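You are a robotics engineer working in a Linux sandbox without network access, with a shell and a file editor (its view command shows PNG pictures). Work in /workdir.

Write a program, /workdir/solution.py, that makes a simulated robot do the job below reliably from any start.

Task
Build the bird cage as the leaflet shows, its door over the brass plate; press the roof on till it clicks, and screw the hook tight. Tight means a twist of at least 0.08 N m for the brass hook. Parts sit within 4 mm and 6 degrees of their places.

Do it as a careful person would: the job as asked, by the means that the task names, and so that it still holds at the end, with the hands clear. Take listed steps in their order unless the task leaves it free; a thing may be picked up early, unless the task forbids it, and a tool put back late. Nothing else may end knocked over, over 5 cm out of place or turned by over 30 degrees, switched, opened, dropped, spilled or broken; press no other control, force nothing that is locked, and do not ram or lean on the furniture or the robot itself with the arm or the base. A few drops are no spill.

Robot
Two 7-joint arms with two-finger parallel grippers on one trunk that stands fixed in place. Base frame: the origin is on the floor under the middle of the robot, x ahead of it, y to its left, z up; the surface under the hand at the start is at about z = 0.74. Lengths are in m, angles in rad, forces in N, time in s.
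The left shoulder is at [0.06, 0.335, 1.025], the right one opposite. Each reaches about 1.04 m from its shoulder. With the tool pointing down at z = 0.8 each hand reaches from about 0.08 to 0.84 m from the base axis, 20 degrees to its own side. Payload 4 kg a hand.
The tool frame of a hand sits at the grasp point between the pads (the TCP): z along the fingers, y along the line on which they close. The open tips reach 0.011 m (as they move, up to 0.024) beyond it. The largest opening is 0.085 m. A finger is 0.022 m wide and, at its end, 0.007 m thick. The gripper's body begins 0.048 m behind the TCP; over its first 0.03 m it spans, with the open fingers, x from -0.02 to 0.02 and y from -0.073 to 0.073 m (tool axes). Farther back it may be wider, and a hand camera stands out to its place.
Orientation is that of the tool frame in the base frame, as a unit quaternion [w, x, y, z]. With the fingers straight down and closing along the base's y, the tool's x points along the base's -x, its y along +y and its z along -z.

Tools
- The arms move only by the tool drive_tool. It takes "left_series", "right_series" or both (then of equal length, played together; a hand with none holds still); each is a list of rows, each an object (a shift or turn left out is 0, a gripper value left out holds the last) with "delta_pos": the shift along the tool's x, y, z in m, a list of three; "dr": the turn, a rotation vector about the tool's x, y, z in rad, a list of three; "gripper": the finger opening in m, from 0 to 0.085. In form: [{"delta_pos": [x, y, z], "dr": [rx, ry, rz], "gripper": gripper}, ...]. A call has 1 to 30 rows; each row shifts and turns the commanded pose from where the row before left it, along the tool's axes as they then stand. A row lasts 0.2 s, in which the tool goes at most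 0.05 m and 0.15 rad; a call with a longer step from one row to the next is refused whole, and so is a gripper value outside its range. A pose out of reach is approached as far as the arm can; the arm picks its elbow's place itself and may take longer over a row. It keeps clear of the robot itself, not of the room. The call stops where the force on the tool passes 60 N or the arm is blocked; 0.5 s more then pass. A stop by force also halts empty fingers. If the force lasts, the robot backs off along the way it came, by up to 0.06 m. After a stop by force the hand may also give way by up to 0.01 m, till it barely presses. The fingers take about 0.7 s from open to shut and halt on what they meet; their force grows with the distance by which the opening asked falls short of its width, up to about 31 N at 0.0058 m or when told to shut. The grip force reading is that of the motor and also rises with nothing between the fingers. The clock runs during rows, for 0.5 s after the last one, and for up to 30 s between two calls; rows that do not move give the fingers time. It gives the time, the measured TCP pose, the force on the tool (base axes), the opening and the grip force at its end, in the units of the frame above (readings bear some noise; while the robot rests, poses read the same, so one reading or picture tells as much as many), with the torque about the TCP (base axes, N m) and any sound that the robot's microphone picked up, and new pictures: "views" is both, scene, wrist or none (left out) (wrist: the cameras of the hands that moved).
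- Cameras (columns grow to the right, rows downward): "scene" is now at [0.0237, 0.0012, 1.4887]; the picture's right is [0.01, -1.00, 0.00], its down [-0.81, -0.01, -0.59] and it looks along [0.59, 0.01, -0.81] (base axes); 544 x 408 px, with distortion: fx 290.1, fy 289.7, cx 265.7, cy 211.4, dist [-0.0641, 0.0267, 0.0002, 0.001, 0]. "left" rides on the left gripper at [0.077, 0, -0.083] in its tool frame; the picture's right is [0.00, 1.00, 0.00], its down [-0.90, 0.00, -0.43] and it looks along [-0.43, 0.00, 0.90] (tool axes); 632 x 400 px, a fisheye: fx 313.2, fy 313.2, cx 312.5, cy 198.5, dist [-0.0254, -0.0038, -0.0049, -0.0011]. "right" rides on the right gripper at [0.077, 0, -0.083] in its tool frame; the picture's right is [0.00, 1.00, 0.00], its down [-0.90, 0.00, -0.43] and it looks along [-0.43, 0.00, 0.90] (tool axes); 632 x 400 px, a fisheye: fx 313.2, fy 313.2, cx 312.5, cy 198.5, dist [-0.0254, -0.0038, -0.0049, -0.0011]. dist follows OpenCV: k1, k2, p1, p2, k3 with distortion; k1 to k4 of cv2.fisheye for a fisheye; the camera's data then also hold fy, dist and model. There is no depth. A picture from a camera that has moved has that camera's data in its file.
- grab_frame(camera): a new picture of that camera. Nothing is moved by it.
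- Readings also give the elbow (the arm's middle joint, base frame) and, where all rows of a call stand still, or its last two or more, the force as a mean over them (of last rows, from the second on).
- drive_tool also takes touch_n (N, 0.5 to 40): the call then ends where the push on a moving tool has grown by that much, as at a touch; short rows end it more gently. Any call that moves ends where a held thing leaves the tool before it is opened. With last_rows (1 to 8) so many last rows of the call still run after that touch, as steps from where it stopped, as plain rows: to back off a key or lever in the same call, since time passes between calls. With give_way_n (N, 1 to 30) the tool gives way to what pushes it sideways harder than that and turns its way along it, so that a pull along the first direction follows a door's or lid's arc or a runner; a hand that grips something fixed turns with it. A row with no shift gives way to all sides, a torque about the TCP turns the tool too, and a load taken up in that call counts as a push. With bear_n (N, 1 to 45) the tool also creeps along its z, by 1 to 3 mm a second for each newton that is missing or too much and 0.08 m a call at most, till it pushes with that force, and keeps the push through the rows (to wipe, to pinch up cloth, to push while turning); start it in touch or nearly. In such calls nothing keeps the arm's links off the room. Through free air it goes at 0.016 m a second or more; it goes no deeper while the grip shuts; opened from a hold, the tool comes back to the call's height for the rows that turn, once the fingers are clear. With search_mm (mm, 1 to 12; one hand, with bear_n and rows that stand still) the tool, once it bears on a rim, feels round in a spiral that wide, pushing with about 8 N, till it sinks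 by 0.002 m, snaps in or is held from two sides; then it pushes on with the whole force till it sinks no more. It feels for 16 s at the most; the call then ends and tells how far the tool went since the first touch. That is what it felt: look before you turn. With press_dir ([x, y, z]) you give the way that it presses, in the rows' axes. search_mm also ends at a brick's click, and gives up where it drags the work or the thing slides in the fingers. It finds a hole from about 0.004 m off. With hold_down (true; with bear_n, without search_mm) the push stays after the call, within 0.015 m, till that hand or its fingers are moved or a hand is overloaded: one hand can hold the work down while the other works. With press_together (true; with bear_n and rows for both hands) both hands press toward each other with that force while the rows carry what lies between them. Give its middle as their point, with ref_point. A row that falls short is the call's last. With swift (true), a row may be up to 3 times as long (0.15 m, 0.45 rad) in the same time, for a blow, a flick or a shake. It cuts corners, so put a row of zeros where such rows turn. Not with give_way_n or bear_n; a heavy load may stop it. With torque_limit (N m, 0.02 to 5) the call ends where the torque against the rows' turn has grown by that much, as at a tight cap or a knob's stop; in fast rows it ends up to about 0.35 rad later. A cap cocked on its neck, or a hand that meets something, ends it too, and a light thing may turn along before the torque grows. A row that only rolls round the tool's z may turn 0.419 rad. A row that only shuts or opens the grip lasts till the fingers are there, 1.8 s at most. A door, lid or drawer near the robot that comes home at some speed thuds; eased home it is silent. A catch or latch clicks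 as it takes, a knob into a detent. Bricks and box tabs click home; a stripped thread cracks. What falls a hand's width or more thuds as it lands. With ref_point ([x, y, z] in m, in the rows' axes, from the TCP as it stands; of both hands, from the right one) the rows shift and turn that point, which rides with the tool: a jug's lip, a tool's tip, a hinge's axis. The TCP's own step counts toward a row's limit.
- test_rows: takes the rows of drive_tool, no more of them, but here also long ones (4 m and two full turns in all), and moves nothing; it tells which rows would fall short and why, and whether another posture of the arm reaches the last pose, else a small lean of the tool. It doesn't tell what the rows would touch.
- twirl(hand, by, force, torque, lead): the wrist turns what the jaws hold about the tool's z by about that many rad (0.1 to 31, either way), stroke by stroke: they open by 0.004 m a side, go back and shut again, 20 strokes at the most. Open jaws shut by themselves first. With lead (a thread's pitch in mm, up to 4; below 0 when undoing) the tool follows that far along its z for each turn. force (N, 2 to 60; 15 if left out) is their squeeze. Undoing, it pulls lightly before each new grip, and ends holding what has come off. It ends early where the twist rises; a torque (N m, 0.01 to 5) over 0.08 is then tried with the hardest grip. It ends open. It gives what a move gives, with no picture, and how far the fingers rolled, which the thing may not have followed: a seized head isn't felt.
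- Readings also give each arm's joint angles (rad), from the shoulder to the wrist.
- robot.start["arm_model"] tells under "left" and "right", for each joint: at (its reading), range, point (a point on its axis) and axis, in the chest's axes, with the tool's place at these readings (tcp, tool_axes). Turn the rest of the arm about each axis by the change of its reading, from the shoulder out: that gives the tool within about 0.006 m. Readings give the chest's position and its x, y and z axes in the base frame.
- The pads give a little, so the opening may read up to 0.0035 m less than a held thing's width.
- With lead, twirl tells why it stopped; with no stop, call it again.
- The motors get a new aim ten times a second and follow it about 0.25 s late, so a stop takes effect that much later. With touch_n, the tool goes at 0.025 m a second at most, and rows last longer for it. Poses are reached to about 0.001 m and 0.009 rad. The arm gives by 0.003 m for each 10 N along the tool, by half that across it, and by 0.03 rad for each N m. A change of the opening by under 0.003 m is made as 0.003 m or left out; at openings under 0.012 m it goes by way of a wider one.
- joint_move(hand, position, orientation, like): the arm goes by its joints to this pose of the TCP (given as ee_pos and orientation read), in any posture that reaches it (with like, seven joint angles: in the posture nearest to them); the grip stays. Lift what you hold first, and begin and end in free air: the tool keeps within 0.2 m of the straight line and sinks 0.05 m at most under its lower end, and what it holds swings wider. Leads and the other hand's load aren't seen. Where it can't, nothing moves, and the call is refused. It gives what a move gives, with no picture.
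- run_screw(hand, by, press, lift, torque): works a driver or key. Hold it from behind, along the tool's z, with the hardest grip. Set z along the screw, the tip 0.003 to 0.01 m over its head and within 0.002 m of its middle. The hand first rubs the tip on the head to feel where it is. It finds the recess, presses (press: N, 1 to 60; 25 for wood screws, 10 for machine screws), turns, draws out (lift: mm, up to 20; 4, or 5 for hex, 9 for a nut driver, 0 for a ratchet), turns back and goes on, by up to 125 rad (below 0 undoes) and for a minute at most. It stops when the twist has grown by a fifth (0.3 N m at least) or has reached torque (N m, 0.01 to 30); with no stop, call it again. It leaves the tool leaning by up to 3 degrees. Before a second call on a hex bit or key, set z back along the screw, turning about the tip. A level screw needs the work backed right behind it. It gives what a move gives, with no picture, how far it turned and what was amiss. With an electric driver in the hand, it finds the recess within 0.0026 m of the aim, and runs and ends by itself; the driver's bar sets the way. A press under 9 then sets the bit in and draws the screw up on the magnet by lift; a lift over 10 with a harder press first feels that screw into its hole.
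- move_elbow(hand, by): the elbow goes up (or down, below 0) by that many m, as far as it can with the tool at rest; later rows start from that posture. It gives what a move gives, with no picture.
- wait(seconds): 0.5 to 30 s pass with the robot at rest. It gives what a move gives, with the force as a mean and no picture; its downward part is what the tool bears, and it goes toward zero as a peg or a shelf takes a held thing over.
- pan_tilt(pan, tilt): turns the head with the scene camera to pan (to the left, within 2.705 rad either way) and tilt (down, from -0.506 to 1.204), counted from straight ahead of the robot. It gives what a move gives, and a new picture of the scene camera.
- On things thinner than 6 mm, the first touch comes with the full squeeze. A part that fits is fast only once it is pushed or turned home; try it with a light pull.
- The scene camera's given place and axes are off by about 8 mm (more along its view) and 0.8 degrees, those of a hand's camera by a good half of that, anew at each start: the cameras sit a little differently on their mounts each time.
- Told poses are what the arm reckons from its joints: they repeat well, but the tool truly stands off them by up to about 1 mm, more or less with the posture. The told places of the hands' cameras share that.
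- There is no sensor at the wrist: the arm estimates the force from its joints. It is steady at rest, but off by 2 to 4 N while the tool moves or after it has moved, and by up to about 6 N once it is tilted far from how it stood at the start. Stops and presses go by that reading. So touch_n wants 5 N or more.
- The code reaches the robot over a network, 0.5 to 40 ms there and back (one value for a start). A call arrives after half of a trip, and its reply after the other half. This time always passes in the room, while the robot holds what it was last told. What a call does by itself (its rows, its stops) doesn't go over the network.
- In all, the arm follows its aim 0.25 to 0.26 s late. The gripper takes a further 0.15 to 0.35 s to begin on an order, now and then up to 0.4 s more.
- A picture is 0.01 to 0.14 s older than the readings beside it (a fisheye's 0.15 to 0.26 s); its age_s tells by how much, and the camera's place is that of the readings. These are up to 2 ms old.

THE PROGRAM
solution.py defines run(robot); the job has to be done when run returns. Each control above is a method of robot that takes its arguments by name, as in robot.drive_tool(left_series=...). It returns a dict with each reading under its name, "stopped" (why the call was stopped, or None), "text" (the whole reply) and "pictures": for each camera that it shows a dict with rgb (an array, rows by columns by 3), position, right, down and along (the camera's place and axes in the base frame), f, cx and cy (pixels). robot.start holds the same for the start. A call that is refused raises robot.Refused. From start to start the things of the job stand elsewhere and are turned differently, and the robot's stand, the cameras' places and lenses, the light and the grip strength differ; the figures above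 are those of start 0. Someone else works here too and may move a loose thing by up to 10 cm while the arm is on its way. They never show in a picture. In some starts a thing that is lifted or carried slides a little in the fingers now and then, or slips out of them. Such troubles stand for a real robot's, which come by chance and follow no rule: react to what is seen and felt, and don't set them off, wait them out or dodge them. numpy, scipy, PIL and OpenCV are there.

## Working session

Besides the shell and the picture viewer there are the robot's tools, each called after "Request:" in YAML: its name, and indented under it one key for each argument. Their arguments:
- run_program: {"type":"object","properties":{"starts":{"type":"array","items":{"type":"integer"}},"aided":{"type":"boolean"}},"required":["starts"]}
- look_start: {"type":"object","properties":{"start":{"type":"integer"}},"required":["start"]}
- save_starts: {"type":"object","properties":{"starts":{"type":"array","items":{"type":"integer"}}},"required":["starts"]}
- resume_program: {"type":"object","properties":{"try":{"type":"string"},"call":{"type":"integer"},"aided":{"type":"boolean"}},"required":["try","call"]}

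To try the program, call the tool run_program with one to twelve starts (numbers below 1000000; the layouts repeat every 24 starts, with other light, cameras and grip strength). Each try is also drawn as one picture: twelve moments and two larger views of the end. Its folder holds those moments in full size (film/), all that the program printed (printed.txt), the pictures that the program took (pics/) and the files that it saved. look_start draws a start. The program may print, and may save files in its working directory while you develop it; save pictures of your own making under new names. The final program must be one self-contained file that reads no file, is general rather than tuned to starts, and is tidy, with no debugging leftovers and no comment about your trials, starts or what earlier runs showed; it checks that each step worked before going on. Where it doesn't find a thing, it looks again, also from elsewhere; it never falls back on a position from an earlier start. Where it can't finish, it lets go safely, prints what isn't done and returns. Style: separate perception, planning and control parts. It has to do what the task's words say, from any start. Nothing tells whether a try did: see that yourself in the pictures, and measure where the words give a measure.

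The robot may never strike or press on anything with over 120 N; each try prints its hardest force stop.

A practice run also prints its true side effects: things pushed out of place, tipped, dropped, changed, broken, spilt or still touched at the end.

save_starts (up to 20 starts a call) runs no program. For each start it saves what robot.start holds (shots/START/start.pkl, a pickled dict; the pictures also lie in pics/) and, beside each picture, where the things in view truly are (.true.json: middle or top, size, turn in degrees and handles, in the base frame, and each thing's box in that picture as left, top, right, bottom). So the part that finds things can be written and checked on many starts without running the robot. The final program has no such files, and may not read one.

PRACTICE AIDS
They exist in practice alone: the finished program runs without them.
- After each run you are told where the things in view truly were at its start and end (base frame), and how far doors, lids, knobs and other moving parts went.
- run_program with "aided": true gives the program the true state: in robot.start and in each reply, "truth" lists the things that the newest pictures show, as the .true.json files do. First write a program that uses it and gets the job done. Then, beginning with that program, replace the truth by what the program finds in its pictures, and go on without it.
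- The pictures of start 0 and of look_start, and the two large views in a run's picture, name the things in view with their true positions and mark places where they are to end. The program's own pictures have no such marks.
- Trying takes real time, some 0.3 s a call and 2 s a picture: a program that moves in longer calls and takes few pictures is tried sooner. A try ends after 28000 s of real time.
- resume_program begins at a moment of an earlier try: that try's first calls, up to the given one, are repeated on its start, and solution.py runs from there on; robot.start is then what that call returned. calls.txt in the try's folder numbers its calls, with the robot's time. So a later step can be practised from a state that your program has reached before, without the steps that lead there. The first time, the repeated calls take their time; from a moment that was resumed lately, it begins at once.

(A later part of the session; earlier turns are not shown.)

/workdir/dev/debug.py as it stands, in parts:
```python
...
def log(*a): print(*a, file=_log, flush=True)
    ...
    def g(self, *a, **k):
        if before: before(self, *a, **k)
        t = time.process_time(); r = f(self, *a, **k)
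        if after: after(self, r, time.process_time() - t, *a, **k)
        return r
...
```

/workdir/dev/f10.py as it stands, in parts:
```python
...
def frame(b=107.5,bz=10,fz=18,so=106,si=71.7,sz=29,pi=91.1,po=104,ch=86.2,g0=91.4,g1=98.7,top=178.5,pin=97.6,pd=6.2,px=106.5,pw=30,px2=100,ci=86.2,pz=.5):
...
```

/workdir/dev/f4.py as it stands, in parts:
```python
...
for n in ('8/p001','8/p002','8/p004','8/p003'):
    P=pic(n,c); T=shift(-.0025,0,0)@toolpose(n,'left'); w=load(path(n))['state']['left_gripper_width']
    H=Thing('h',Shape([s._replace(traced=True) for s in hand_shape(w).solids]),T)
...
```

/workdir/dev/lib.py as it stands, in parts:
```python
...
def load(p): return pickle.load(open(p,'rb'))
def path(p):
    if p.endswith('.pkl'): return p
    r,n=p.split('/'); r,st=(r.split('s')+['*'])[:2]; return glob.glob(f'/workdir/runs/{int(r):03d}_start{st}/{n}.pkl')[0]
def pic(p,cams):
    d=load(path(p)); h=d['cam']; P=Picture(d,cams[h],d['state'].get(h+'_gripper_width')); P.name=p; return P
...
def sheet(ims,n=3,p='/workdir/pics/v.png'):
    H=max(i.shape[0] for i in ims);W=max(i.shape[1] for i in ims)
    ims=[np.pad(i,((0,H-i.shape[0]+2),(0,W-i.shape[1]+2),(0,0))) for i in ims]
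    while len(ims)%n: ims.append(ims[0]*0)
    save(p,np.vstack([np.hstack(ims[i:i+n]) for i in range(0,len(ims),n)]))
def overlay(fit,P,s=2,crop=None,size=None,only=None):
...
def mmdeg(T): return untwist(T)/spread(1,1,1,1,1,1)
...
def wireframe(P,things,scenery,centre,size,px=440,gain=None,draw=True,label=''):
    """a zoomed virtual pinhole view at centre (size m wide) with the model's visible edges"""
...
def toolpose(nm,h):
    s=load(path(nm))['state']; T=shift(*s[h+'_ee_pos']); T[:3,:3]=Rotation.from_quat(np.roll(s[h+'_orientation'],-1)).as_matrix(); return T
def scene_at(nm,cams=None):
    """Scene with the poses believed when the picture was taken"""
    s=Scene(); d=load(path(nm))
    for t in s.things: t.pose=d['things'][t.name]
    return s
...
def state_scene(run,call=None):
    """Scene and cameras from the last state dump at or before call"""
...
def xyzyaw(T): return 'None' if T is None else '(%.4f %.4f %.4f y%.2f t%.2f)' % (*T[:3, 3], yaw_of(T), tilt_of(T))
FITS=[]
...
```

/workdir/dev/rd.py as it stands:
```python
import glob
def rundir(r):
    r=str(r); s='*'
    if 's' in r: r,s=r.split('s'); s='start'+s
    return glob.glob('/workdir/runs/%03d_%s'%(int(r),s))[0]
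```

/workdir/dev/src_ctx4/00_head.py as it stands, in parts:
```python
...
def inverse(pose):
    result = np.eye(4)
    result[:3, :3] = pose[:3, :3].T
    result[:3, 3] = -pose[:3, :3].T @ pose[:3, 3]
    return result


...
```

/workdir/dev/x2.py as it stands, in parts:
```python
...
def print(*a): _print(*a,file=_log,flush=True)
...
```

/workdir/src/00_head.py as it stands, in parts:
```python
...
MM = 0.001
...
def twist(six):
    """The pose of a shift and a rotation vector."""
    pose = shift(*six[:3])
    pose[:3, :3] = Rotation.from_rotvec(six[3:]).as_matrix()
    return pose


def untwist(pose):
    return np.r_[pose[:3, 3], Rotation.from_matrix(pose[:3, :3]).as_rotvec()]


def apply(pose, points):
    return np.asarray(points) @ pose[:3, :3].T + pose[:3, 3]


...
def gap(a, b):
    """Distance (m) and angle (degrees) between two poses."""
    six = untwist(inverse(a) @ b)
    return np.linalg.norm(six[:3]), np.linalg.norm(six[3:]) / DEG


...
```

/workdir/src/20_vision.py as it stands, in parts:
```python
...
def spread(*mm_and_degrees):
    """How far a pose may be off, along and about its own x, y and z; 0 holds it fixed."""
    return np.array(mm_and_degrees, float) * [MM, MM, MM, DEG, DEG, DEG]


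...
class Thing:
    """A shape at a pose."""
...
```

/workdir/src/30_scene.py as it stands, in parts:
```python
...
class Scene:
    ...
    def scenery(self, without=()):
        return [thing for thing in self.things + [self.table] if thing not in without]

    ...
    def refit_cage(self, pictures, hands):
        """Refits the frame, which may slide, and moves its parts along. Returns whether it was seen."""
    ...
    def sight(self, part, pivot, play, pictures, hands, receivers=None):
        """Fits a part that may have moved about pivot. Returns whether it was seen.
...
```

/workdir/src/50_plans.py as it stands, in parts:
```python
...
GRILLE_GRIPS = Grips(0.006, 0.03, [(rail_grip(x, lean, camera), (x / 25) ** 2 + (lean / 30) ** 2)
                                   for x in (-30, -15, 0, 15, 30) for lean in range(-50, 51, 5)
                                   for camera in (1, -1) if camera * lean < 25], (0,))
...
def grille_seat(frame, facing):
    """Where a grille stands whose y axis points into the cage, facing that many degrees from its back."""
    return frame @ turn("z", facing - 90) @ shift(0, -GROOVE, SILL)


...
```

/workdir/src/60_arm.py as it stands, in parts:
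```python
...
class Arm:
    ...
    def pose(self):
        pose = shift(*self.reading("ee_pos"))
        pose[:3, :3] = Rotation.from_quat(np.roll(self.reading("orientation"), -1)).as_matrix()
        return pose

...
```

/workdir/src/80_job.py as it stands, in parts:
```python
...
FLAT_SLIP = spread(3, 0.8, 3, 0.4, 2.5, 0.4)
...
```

```bash
cd /workdir && sed -n '/== run second side/,/put_back/p' runs/030_start6/log.txt | sed -n '/== insert/,/put_back/p' | head -230| grep -E "p[0-9]{3} left|LOW|touch_n': 6" | sed -E 's/ +/ /g; s/ q \[.*//' | cut -c1-200 | head -40; grep -E "FIT cage" runs/030_start6/log.txt | head -4 | cut -c1-250; python3 - <<'E'
import pickle,glob,numpy as np
np.set_printoptions(suppress=True,precision=4)
for s in range(2,10):
    d=sorted(glob.glob(f'/workdir/runs/030_start{s}/state_*'))[0]; st=pickle.load(open(d,'rb')); print(s,st['poses']['cage frame'][:3,3])
E
```

```text
 #198 p052 left insert second side grille
 #203 p054 left insert second side grille
 #208 p056 left insert second side grille
 #213 p058 left insert second side grille
 #217 l drive 8 {'touch_n': 6} [0.611, 0.0747, 1.0661] F [-1.2, 0.0, -0.9] [0.06, -0.28, 0.06] w 0.0061
 LOWERED False [ -0.39 0.79 147.38 0.08 0.18 -0.24]
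 #220 p060 left insert second side grille
 #225 p062 left insert second side grille
 #230 p064 left insert second side grille
 #235 p066 left insert second side grille
 #239 l drive 9 {'touch_n': 6} [0.6127, 0.0754, 1.064] F [1.6, -0.2, 1.1] [0.21, -0.22, 0.32] w 0.0061
 LOWERED False [ -2.39 -1.35 144.35 -0.31 0.3 -0.07]
 #242 p068 left insert second side grille
 #247 p070 left insert second side grille
 #252 p072 left insert second side grille
 #257 p074 left insert second side grille
 #261 l drive 8 {'touch_n': 6} [0.6108, 0.0741, 1.0681] F [-0.1, 0.5, 1.0] [0.0, -0.12, -0.02] w 0.0061
 LOWERED False [ 0.47 0.57 149. 0. -0.1 -0.21]
 #264 p076 left insert second side grille
 #269 p078 left insert second side grille
 #274 p080 left insert second side grille
 #279 p082 left insert second side grille
 #283 l drive 8 {'touch_n': 6} [0.6104, 0.0751, 1.0656] F [-1.6, -0.3, 0.1] [0.19, -0.41, 0.22] w 0.0061
 LOWERED False [ -1.17 0.38 146.7 -0. 0.62 -0.29]
 #286 p084 left insert second side grille
 #291 p086 left insert second side grille
 #294 l drive 8 {'touch_n': 6} [0.6101, 0.0753, 1.0685] F [0.1, -1.1, 2.0] [0.31, 0.18, 0.11] w 0.0061
 LOWERED False [ 1.11 -0.16 149.2 -0.05 0.02 -0.05]
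 #297 p088 left insert second side grille
 #302 p090 left insert second side grille
 #305 l drive 9 {'touch_n': 6} [0.6127, 0.0748, 1.0687] F [-1.9, -0.5, 2.0] [0.21, -0.23, 0.0] w 0.0061
 LOWERED False [ -1.4 0.1 149.17 -0.08 -0.08 -0.04]
 #362 p103 left insert second side grille
 #367 p105 left insert second side grille
 #370 l drive 9 {'touch_n': 6} [0.6099, 0.0745, 1.0681] F [-0.8, -0.7, -0.1] [0.26, -0.22, 0.21] w 0.0061
 LOWERED False [ -0.89 0.73 148.76 0.06 0.31 0.05]
 #373 p107 left insert second side grille
 #378 p109 left insert second side grille
 #383 p111 left insert second side grille
 #386 l drive 9 {'touch_n': 6} [0.61, 0.0752, 1.0683] F [-1.1, 0.0, -0.1] [0.02, -0.1, 0.17] w 0.0061
     FIT cage frame:0.81/0.83/0.76/0.40/0.35/0.59 | cage frame [ 1.2 -0.1  0.   0.   0.  -0.1] n 2659
     FIT cage frame:0.81/0.86/0.83/0.68/0.72/0.62 | cage frame [-0.1  0.   0.   0.   0.   0.1] left [ 0.2  0.  -0.   0.  -0.1  0.1] right [ 0.2  0.1 -0.1  0.1 -0.1 -0. ] n 3544
     FIT cage frame:0.81/0.85/0.83/0.68/0.73/0.61 | cage frame [-0.1  0.   0.   0.   0.   0.1] left [ 0.2  0.  -0.   0.  -0.1  0.1] right [ 0.3  0.1 -0.   0.1 -0.1 -0. ] n 3541
     FIT cage frame:0.66/0.75 | cage frame [ 0.5 -0.1  0.   0.   0.  -0.1] n 552
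2 [ 0.6146 -0.0203  0.74  ]
3 [ 0.6143 -0.0189  0.74  ]
4 [ 0.6155 -0.0194  0.74  ]
5 [ 0.6153 -0.02    0.74  ]
6 [ 0.6153 -0.019   0.74  ]
7 [ 0.6149 -0.0194  0.74  ]
8 [ 0.6148 -0.02    0.74  ]
9 [ 0.6144 -0.0192  0.74  ]
```

```bash
cd /workdir && cat > dev/t1.py <<'E'
exec(open('/workdir/dev/lib.py').read())
ims=[]
run='30s6'; _,cams=state_scene(run)
for k in (58,74,86):
    P=[pic(run+'/p%03d'%j,cams) for j in (k,k+1)]; s=scene_at(run+'/p%03d'%k); g=s.sides[1]; T=toolpose(run+'/p%03d'%k,'left'); hand=Thing('h',P[0].pads,T)
    s.holders[s.frame]=[s.pan,s.sides[0]]; s.refit_cage(P,[hand]); s.sight(g,T,FLAT_SLIP,P,[hand],{})
    t=[t for t in P[1].data['truth']+P[0].data['truth'] if t['name']=='side grille' and t['centre'][2]>.9]
    print(k,mmdeg(inverse(grille_seat(s.frame.pose,-90))@g.pose),t[0] if t else '',apply(g.pose,(0,0,.074))*1000,[t for t in P[0].data['truth'] if 'frame' in t['name']][0]['centre'],xyzyaw(s.frame.pose))
    if k==74:
        f=FITS[-1]; ims+=[np.ascontiguousarray(overlay(f,p,s=1.05)) for p in P]
        for p in P:
            for x in (-.088,.088):
                ims.append(wireframe(p,[g,s.frame],s.scenery()+[hand],apply(g.pose,(x,0,0)),0.06,330))
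sheet([ims[0],ims[1],np.hstack(ims[2:4]),np.hstack(ims[4:6])],2)
E
python3 dev/t1.py
```

```text
58 [  0.4   -0.46 151.97   0.01  -0.05   0.36] {'name': 'side grille', 'centre': [0.614, 0.068, 0.997], 'size': [0.18, 0.02, 0.148], 'yaw': -180.0, 'tilt': 0, 'foot_top_z': [0.923, 1.071]} [615.38  75.39 995.97] [0.615, -0.02, 0.834] (0.6158 -0.0203 0.7400 y0.03 t0.00)
74 [ -0.65   0.89 152.13   0.03   0.25   0.27] {'name': 'side grille', 'centre': [0.615, 0.066, 0.997], 'size': [0.18, 0.02, 0.148], 'yaw': -180.0, 'tilt': 1, 'foot_top_z': [0.923, 1.072]} [615.89  73.8  996.13] [0.615, -0.02, 0.834] (0.6156 -0.0205 0.7400 y0.02 t0.00)
86 [  1.11  -0.08 152.18  -0.06   0.02  -0.06] {'name': 'side grille', 'centre': [0.614, 0.067, 0.997], 'size': [0.18, 0.02, 0.148], 'yaw': 180.0, 'tilt': 1, 'foot_top_z': [0.923, 1.071]} [614.33  74.96 996.18] [0.615, -0.02, 0.834] (0.6156 -0.0202 0.7400 y0.07 t0.00)
```

View /workdir/pics/v.png

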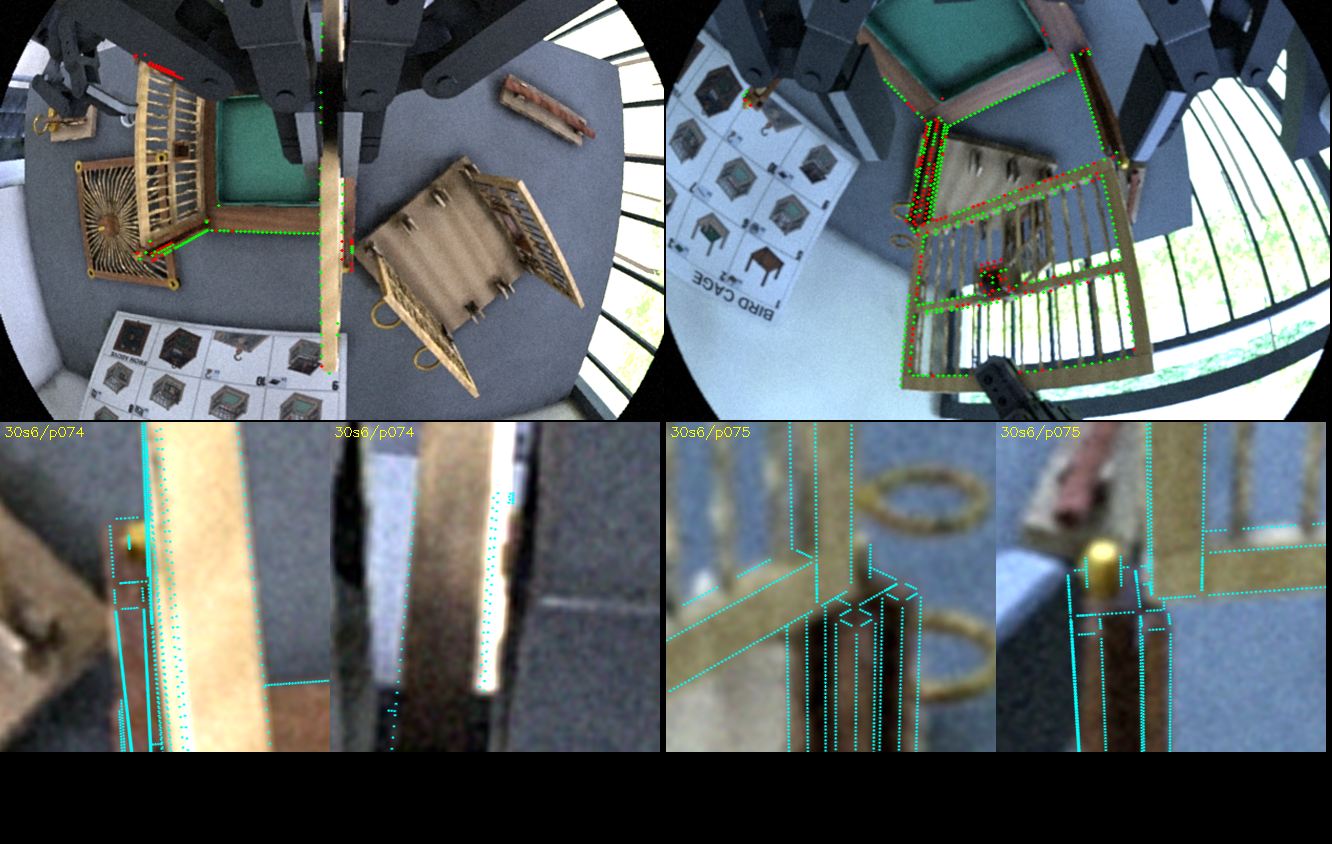

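```bash
cd /workdir && cat > dev/g1.py <<'E'
exec(open('/workdir/dev/lib.py').read())
import re
np.set_printoptions(precision=1,linewidth=200,formatter={'float':lambda x:'%4.1f'%x})
def samples(run):
    out=[]; pics=[]; name=None; phase=None; n=0
    for l in open(rundir(run)+'/log.txt'):
        if l.startswith('== '): w=l.split(); phase=w[1]; name=' '.join(w[2:])
        m=re.match(r'\s+#(\d+) p(\d+) (\w+)',l)
        if m: pics.append(int(m[2])); call=int(m[1])
        if 'LOWERED' in l and phase=='insert' and 'grille' in name: out.append((name.strip(),pics[-2],call,'True' in l))
    return out
VAR=eval(sys.argv[1])
for run in sys.argv[2:]:
    S=samples(run); seen={}
    for name,k,call,ok in S:
        seen[name]=seen.get(name,0)+1
        if seen[name]>9: continue
        st,cams=state_scene(run,call); res=[]
        for sl in VAR:
            P=[pic(run+'/p%03d'%j,cams) for j in (k,k+1)]; s=scene_at(run+'/p%03d'%k); by={t.name:t for t in s.things}; g=by[name]
            s.holders={by[h.name]:[by[p.name] for p in ps if p.name!=name] for h,ps in st.holders.items()}
            T=toolpose(run+'/p%03d'%k,P[0].data['cam']); hand=Thing('h',P[0].pads,T); s.refit_cage(P,[hand])
            if sl:
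                hold=inverse(T)@g.pose; grip=min((q for q,c in GRILLE_GRIPS.poses),key=lambda q:np.linalg.norm(untwist(hold@q)*[1,1,1,.1,.1,.1]))
                g.pose=T@twist(untwist(hold@grip)*[1,0,1,0,1,0])@inverse(grip)
            s.sight(g,T,spread(*sl) if sl else FLAT_SLIP,P,[hand],{})
            seat=min((grille_seat(s.frame.pose,f) for f in (0,90,-90,180)),key=lambda q:gap(q,g.pose)[1])
            c=apply(inverse(seat)@g.pose,[(-.088,0,0),(.088,0,0)])/MM
            res.append('x%4.1f y%s'%(c[:,0].mean(),c[:,1])+(' h%s'%mmdeg(inverse(T)@g.pose@grip)[[1,3,5]] if sl else ''))
        print(run,name[:6],'OK ' if ok else '-- ',' | '.join(res),flush=True)
E
export OMP_NUM_THREADS=1 OPENBLAS_NUM_THREADS=1; V="[None,(3,.8,3,.12,2.5,.12)]"; python3 dev/g1.py "$V" 30s6 30s2 30s3 30s5 30s9 > /tmp/a.txt & python3 dev/g1.py "$V" 30s4 30s7 30s8 28s0 28s1 > /tmp/b.txt; wait; cat /tmp/a.txt /tmp/b.txt
```

```text
30s6 first  OK  x-0.1 y[-0.5 -0.7] | x-0.1 y[-0.1 -0.7] h[-0.1  0.0 -0.1]
30s6 second --  x 0.4 y[-1.0  0.1] | x 0.9 y[ 2.2  4.7] h[ 0.1  0.0  0.1]
30s6 second --  x 0.2 y[-0.7  0.0] | x 0.6 y[ 3.8  6.0] h[-0.3 -0.0  0.1]
30s6 second --  x-0.6 y[ 0.5  1.3] | x 0.1 y[ 4.7  7.1] h[-0.2 -0.0  0.1]
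30s6 second --  x-0.3 y[-1.0  0.0] | x 0.1 y[ 3.5  5.7] h[-0.1  0.0  0.1]
30s6 second --  x 1.1 y[ 0.0 -0.1] | x 1.6 y[ 4.4  5.7] h[ 0.0 -0.0  0.1]
30s6 second --  x-1.1 y[ 0.2  0.0] | x-0.3 y[ 4.6  6.0] h[ 0.1 -0.0  0.1]
30s6 second --  x-0.4 y[ 0.2  0.4] | x 0.2 y[ 2.7  4.0] h[-0.4  0.1  0.1]
30s6 second --  x 0.2 y[ 0.3  0.7] | x 0.5 y[ 4.1  5.7] h[-0.2  0.0  0.1]
30s6 second --  x-0.8 y[ 2.0  2.2] | x-0.1 y[ 6.6  8.4] h[ 0.1 -0.0  0.1]
30s2 first  OK  x-0.5 y[-0.1 -0.5] | x-0.5 y[-0.3 -1.1] h[-0.3  0.0 -0.1]
30s2 second OK  x-0.0 y[-0.3  1.3] | x 0.1 y[ 1.2  3.2] h[-1.0  0.1  0.2]
30s2 back g OK  x 1.3 y[-0.9  0.1] | x 1.2 y[-0.6  0.8] h[-1.0  0.0  0.2]
30s3 first  OK  x 0.3 y[ 0.9  0.5] | x-0.6 y[-4.0 -2.7] h[-0.4  0.0  0.1]
30s3 second OK  x-0.2 y[ 0.3 -0.3] | x-0.1 y[ 0.5 -0.0] h[-0.4  0.0  0.0]
30s3 back g OK  x-0.6 y[ 0.7 -0.0] | x-0.5 y[ 0.4 -0.1] h[ 0.1 -0.1 -0.0]
30s5 first  OK  x-0.1 y[ 0.4  0.1] | x-0.1 y[ 0.7 -0.0] h[ 0.0  0.0 -0.0]
30s5 second OK  x 0.6 y[-0.6 -0.8] | x 1.3 y[ 1.8  2.8] h[ 0.1  0.1  0.2]
30s5 back g OK  x 0.1 y[ 0.4  0.4] | x 0.1 y[ 0.5  0.5] h[-0.3 -0.0  0.0]
30s5 front  OK  x 0.3 y[ 0.0  0.3] | x 0.3 y[-0.1  0.3] h[-0.3 -0.0  0.0]
30s9 first  OK  x 0.4 y[ 0.0  0.2] | x 0.3 y[-0.9 -0.7] h[-0.4  0.1  0.0]
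30s9 second OK  x 0.1 y[ 0.1  0.1] | x 0.7 y[ 2.5  3.4] h[-0.6  0.1  0.1]
30s9 back g OK  x 0.1 y[ 0.0 -0.1] | x 0.2 y[-0.2 -0.1] h[-0.2 -0.1 -0.0]
30s4 first  --  x-0.6 y[ 1.1  1.2] | x-0.5 y[ 1.3  0.7] h[-0.9  0.1 -0.0]
30s4 first  OK  x-0.1 y[-1.1 -0.9] | x-0.0 y[-1.0 -1.3] h[-1.0  0.1 -0.0]
30s4 second --  x 0.2 y[ 0.8  0.9] | x 0.4 y[ 1.5  1.7] h[-0.9  0.1  0.0]
30s4 second --  x 0.3 y[-0.3  0.0] | x 0.5 y[ 0.5  1.0] h[-0.5  0.1  0.0]
30s4 second --  x-0.1 y[ 0.6  0.6] | x 0.1 y[ 1.4  1.5] h[-0.7  0.1  0.0]
30s4 second --  x-0.8 y[-0.6 -0.4] | x-0.7 y[ 0.2  0.5] h[-0.8  0.1 -0.0]
30s4 second --  x 1.9 y[-0.3  0.0] | x 2.0 y[ 0.5  0.8] h[-0.7  0.1 -0.0]
30s4 second --  x-0.9 y[ 0.5 -0.3] | x-0.8 y[ 1.4  0.4] h[-0.9  0.1  0.0]
30s4 second --  x 0.3 y[-0.7 -0.2] | x 1.2 y[ 2.2  4.1] h[-0.6  0.1  0.1]
30s4 second OK  x 0.4 y[ 0.8  0.9] | x 1.4 y[ 4.5  6.3] h[-0.6  0.1  0.1]
30s4 back g OK  x 0.4 y[ 0.1 -0.2] | x 0.4 y[ 0.3  0.4] h[-1.1  0.1  0.2]
30s7 first  OK  x 0.7 y[ 1.9  1.7] | x 0.6 y[ 1.8  1.5] h[-0.3  0.0 -0.0]
30s7 second --  x-0.4 y[ 0.1 -0.1] | x-0.2 y[ 0.8  0.9] h[-0.7  0.0  0.1]
30s7 second OK  x 0.2 y[-0.0 -0.1] | x 0.3 y[ 0.5  0.6] h[-0.5  0.0  0.0]
30s7 back g OK  x 0.0 y[-0.2  0.3] | x 0.1 y[-0.5  0.3] h[-0.7 -0.1  0.0]
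30s7 front  OK  x 0.2 y[-0.7 -0.8] | x 0.2 y[-0.9 -0.8] h[ 1.3 -0.1  0.1]
30s8 first  OK  x 0.6 y[-0.0 -0.2] | x 0.5 y[-1.2 -1.2] h[-0.5  0.0  0.0]
30s8 second --  x 0.5 y[-0.2  0.3] | x 1.3 y[ 2.1  3.6] h[-0.7  0.1  0.2]
30s8 second OK  x 0.6 y[ 0.8 -0.2] | x 1.4 y[ 4.4  4.9] h[-0.3 -0.0  0.1]
30s8 back g --  x 1.2 y[-0.4 -0.3] | x 1.3 y[-0.5 -0.3] h[-0.1 -0.0  0.0]
30s8 back g OK  x-0.2 y[-0.2  0.4] | x-0.2 y[-0.3  0.4] h[-0.1 -0.0  0.0]
30s8 front  OK  x-0.4 y[-0.0  0.0] | x-0.1 y[-0.3 -0.3] h[ 0.1 -0.1 -0.0]
28s0 first  OK  x-0.2 y[ 0.8 -0.2] | x-0.1 y[ 1.2 -0.3] h[-0.1  0.0 -0.1]
28s0 second --  x 0.6 y[ 0.2  0.8] | x 0.5 y[-0.4  0.5] h[ 0.3 -0.1 -0.0]
28s0 second OK  x-0.5 y[ 0.9  0.5] | x-0.5 y[ 1.1  0.7] h[ 0.1  0.0  0.0]
28s0 back g OK  x 0.7 y[ 0.9  0.7] | x 0.8 y[ 0.8  0.6] h[ 0.3 -0.0 -0.0]
28s0 front  OK  x 0.0 y[ 0.6  0.5] | x 0.8 y[-1.2 -0.6] h[-0.3  0.0  0.3]
28s1 first  --  x-0.1 y[-0.7  0.1] | x-0.1 y[-1.0 -0.4] h[-0.1  0.1 -0.0]
28s1 first  OK  x 0.2 y[ 1.3  0.9] | x-0.1 y[-0.5 -0.6] h[-0.4  0.2  0.2]
28s1 second OK  x 0.1 y[-0.0  0.3] | x 0.4 y[ 1.5  2.7] h[-0.5  0.1  0.2]
28s1 back g OK  x-0.1 y[ 0.2 -0.6] | x-0.1 y[ 0.3 -0.3] h[-0.9  0.0  0.1]
28s1 front  OK  x-0.3 y[-0.3 -0.3] | x 1.4 y[-3.0 -2.6] h[-1.5  0.0  0.3]
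```

```bash
cd /workdir; cat > dev/t1.py <<'E'
exec(open('/workdir/dev/lib.py').read())
import re
for run in ['28s0','28s1']+['30s%d'%k for k in range(2,10)]:
    L=open(rundir(run)+'/log.txt').read().split('== run ')[1:]
    for b in L:
        name=b.split('\n')[0]
        if 'grille' not in name or '== insert' not in b: continue
        b=b.split('== put_back')[0].split('== check')[0]
        first=b.split('LOWERED')[0]
        H=re.findall(r'HOLD (\[.*?\])',first); k=int(re.findall(r'p(\d+) left',first)[-1])
        d=load(path(run+'/p%03d'%k)); T=toolpose(run+'/p%03d'%k,'left'); g=d['things'][name.split(' left')[0]]; h=inverse(g)@T
        w=re.findall(r' w ([\d.]+)',b.split('== lift')[1].split('== carry')[0])
        print(run,name[:6],'lean %4.0f x %4.0f cam %2.0f'%(math.degrees(math.atan2(-h[0,2],-h[2,2])),h[0,3]/MM,np.sign(h[0,0])),'w',w,d['state']['left_gripper_width'],d['state']['left_gripper_force'],re.sub(' +',' ',H[0]),re.sub(' +',' ',H[-1]))
E
python3 dev/t1.py | sort -k2,2 -s
```

```text
28s0 back g lean   50 x   20 cam -1 w ['0.0061'] 0.0061 29.3 [-1. -0.3 -0.8 0.1 -0.2 -0.2] [-0.7 0.2 -0.1 -0.1 0.4 -0.1]
28s1 back g lean   50 x   19 cam -1 w ['0.0059'] 0.0059 32.8 [-1.1 -0.9 -0.7 -0.1 -0.2 0.1] [-1.7 -0.8 -0.7 0. 0.1 0.2]
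30s2 back g lean   45 x  -11 cam -1 w ['0.006'] 0.006 39.8 [-1.6 -0.2 3.4 -0.1 1.9 0.3] [-3.7 -0.5 1.9 0.2 4.7 0.6]
30s3 back g lean   50 x   18 cam -1 w ['0.006'] 0.006 41.0 [-0.3 -0.3 -1.6 -0.2 -0. -0.2] [-1.7 -0. -1.2 -0.2 0.1 -0. ]
30s4 back g lean   46 x  -12 cam -1 w ['0.0059'] 0.0059 35.8 [-0.4 -0. -2.1 0.1 -0.9 0.2] [-3.9 -0.7 0.6 0.2 3.8 0.6]
30s5 back g lean   50 x   21 cam -1 w ['0.006'] 0.006 28.0 [-0.5 -0.1 -1.9 0. 0.4 -0.2] [-0.2 -0.2 0.3 -0.1 0.3 0. ]
30s7 back g lean   50 x   18 cam -1 w ['0.0061'] 0.0061 33.6 [-0.8 -0.1 -0.6 0.1 0.2 0. ] [-1.4 -1. -1.7 -0.2 0.1 -0. ]
30s8 back g lean   50 x   20 cam -1 w ['0.006'] 0.006 30.3 [-0.6 -0.2 -0.2 -0.1 0.2 -0.1] [-1. -0.1 -0.1 -0.1 0.1 0.1]
30s9 back g lean   50 x   19 cam -1 w ['0.006'] 0.006 34.1 [-1.2 -0.4 0.5 -0. -0. -0.1] [-1.5 -0.4 -1. -0.1 0.1 -0.1]
28s0 first  lean  -30 x   12 cam  1 w ['0.0061'] 0.0061 29.3 [-0.8 0.4 -0.4 0.2 0.1 0. ] [-0.4 0.1 0.5 0.1 -0.1 -0.2]
28s1 first  lean  -30 x   10 cam  1 w ['0.0059'] 0.0059 31.8 [-0.3 -0.2 -0.6 0.1 0.5 0.1] [0.8 0.1 0.7 0.3 0.4 0.1]
30s2 first  lean  -30 x   11 cam  1 w ['0.006'] 0.006 38.9 [-0.1 -0.1 -1.5 0.1 0.4 0.2] [ 0.7 -0.2 -0.3 0.3 0.4 -0.1]
30s3 first  lean  -29 x   -4 cam  1 w ['0.006'] 0.006 40.9 [-1.5 -0.2 -0.4 0. 0.6 0.2] [-1.2 -0.3 3.4 1.2 0.8 1.3]
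30s4 first  lean  -27 x   26 cam  1 w ['0.0059'] 0.0059 35.6 [ 0.7 0.1 -0.9 0.1 1.3 -0.1] [-0.2 -0.8 1.9 0.4 2.6 -0.2]
30s5 first  lean  -30 x   -3 cam  1 w ['0.006'] 0.006 26.8 [-1.4 0.4 -0.8 0.1 0.4 -0.1] [-1. 0.2 0.5 0.1 0.2 -0.1]
30s6 first  lean  -30 x   26 cam  1 w ['0.0061'] 0.0061 36.8 [ 0.3 -0. 0.2 -0.1 0.3 -0.2] [ 0.2 -0.1 1.2 0. -0.2 -0.2]
30s7 first  lean  -30 x   10 cam  1 w ['0.0061'] 0.0061 32.6 [-0.4 -0.1 -0.9 0.1 1.1 0. ] [ 0.7 -0.2 0.9 0.1 -0. -0. ]
30s8 first  lean  -30 x   10 cam  1 w ['0.006'] 0.006 29.8 [-0.2 -0. -0.4 -0.1 1.4 0.1] [ 1. -0.4 1.9 0.4 0.1 0.3]
30s9 first  lean  -30 x   -4 cam  1 w ['0.006'] 0.006 33.5 [-1.3 -0.1 -0.7 -0. -0.3 0.1] [-0.3 -0.3 1.1 0.4 -0. 0.2]
28s0 front  lean  -40 x   10 cam  1 w ['0.0061'] 0.0061 29.1 [-0.4 0.1 -0.4 -0.2 0.3 0.2] [0.5 0.4 0.8 0.6 0.1 1. ]
28s1 front  lean  -40 x    1 cam  1 w ['0.0059'] 0.0059 31.9 [ 0.3 0. -0.4 -0. 0.5 -0.1] [ 7.4 -0.9 5.5 0.9 0.2 1.1]
30s5 front  lean  -35 x   -4 cam  1 w ['0.006'] 0.006 27.0 [-0.3 0.2 -0.4 0. 0.3 0.1] [ 0.3 -0.4 0.1 -0.1 0.3 0.1]
30s7 front  lean   -5 x   -5 cam -1 w ['0.0058'] 0.0058 32.6 [-2.1 0.1 -1.1 -0.1 -1.3 0. ] [-4.6 1.3 0.7 -0.2 -0.2 0.2]
30s8 front  lean   -5 x   -1 cam -1 w ['0.0056'] 0.0056 30.2 [-0. -0.3 -0.6 -0.4 0.1 -0. ] [-0.1 0. 0.3 -0.3 -0. -0. ]
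28s0 second lean   35 x    5 cam -1 w ['0.0061'] 0.0061 28.8 [ 0.1 -0.3 -0. 0.1 0.3 -0.3] [ 0.5 -0.4 1.8 -0.5 0.1 -0.2]
28s1 second lean   35 x    5 cam -1 w ['0.0059'] 0.0059 32.8 [-1.2 -0.2 -0.7 0. -0.1 -0.1] [-0.2 0.2 0.9 0.8 -0. 0.9]
30s2 second lean   38 x    4 cam -1 w ['0.006'] 0.006 39.1 [-2.1 -0.1 0.2 -0.3 -0.7 0.2] [-2.5 -0.4 2.4 0.8 1.6 0.8]
30s3 second lean   35 x   19 cam -1 w ['0.006'] 0.006 41.1 [-1.2 -0.1 -1.4 -0. 1.5 -0.1] [-0.8 -0.4 -0. 0.1 0.2 0.1]
30s4 second lean   30 x    6 cam -1 w ['0.0059'] 0.0059 34.5 [ 0.4 0. -0.9 -0. 0.3 -0.3] [ 1.8 -0.8 1.4 0.3 -0. 0.2]
30s4 second lean   28 x    4 cam -1 w ['0.0059'] 0.0059 35.3 [-1.1 0.3 -0.8 0.1 0.3 -0.1] [-2. -0.5 4.2 1.1 2.1 1.2]
30s5 second lean   35 x   21 cam -1 w ['0.006'] 0.006 27.3 [-1.2 0. 0.4 0. 1.3 0.1] [0.9 0.2 2.5 1. 0.3 1.2]
30s6 second lean   35 x    5 cam -1 w ['0.0061'] 0.0061 37.5 [-1.4 0.3 -1.1 -0.1 0.8 0.2] [-0.1 0.3 1. 1.1 0.3 1.4]
30s6 second lean   35 x    6 cam -1 w ['0.0061'] 0.0061 37.2 [-1.1 0.3 -1. 0. 1. -0.1] [ 0.1 -0. 1.9 0.9 0.3 1.2]
30s6 second lean   35 x    6 cam -1 w ['0.0061'] 0.0061 37.1 [-0.4 0.7 -0.9 0. 0.4 -0. ] [1.3 0. 1.2 0.4 0.1 0.1]
30s6 second lean   35 x    5 cam -1 w ['0.0061'] 0.0061 37.8 [-1.7 0.3 -1. 0. 1.1 -0.1] [0. 0.2 1.4 1.3 0.1 1.5]
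30s7 second lean   35 x    4 cam -1 w ['0.0061'] 0.0061 33.1 [-1. -0. -0.2 0.1 0.3 0. ] [-0.4 -0.7 0.5 0.2 0.1 0.4]
30s8 second lean   35 x    4 cam -1 w ['0.006'] 0.006 31.1 [-0.7 -0.4 0.8 -0.2 -0.2 0.2] [-1. -0.4 1.2 0.9 0.1 1.2]
30s9 second lean   35 x    4 cam -1 w ['0.006'] 0.006 33.2 [-0.6 -0.3 1.3 0. 0.3 -0. ] [-0.6 -0.5 0. 0.9 0.4 1. ]
```

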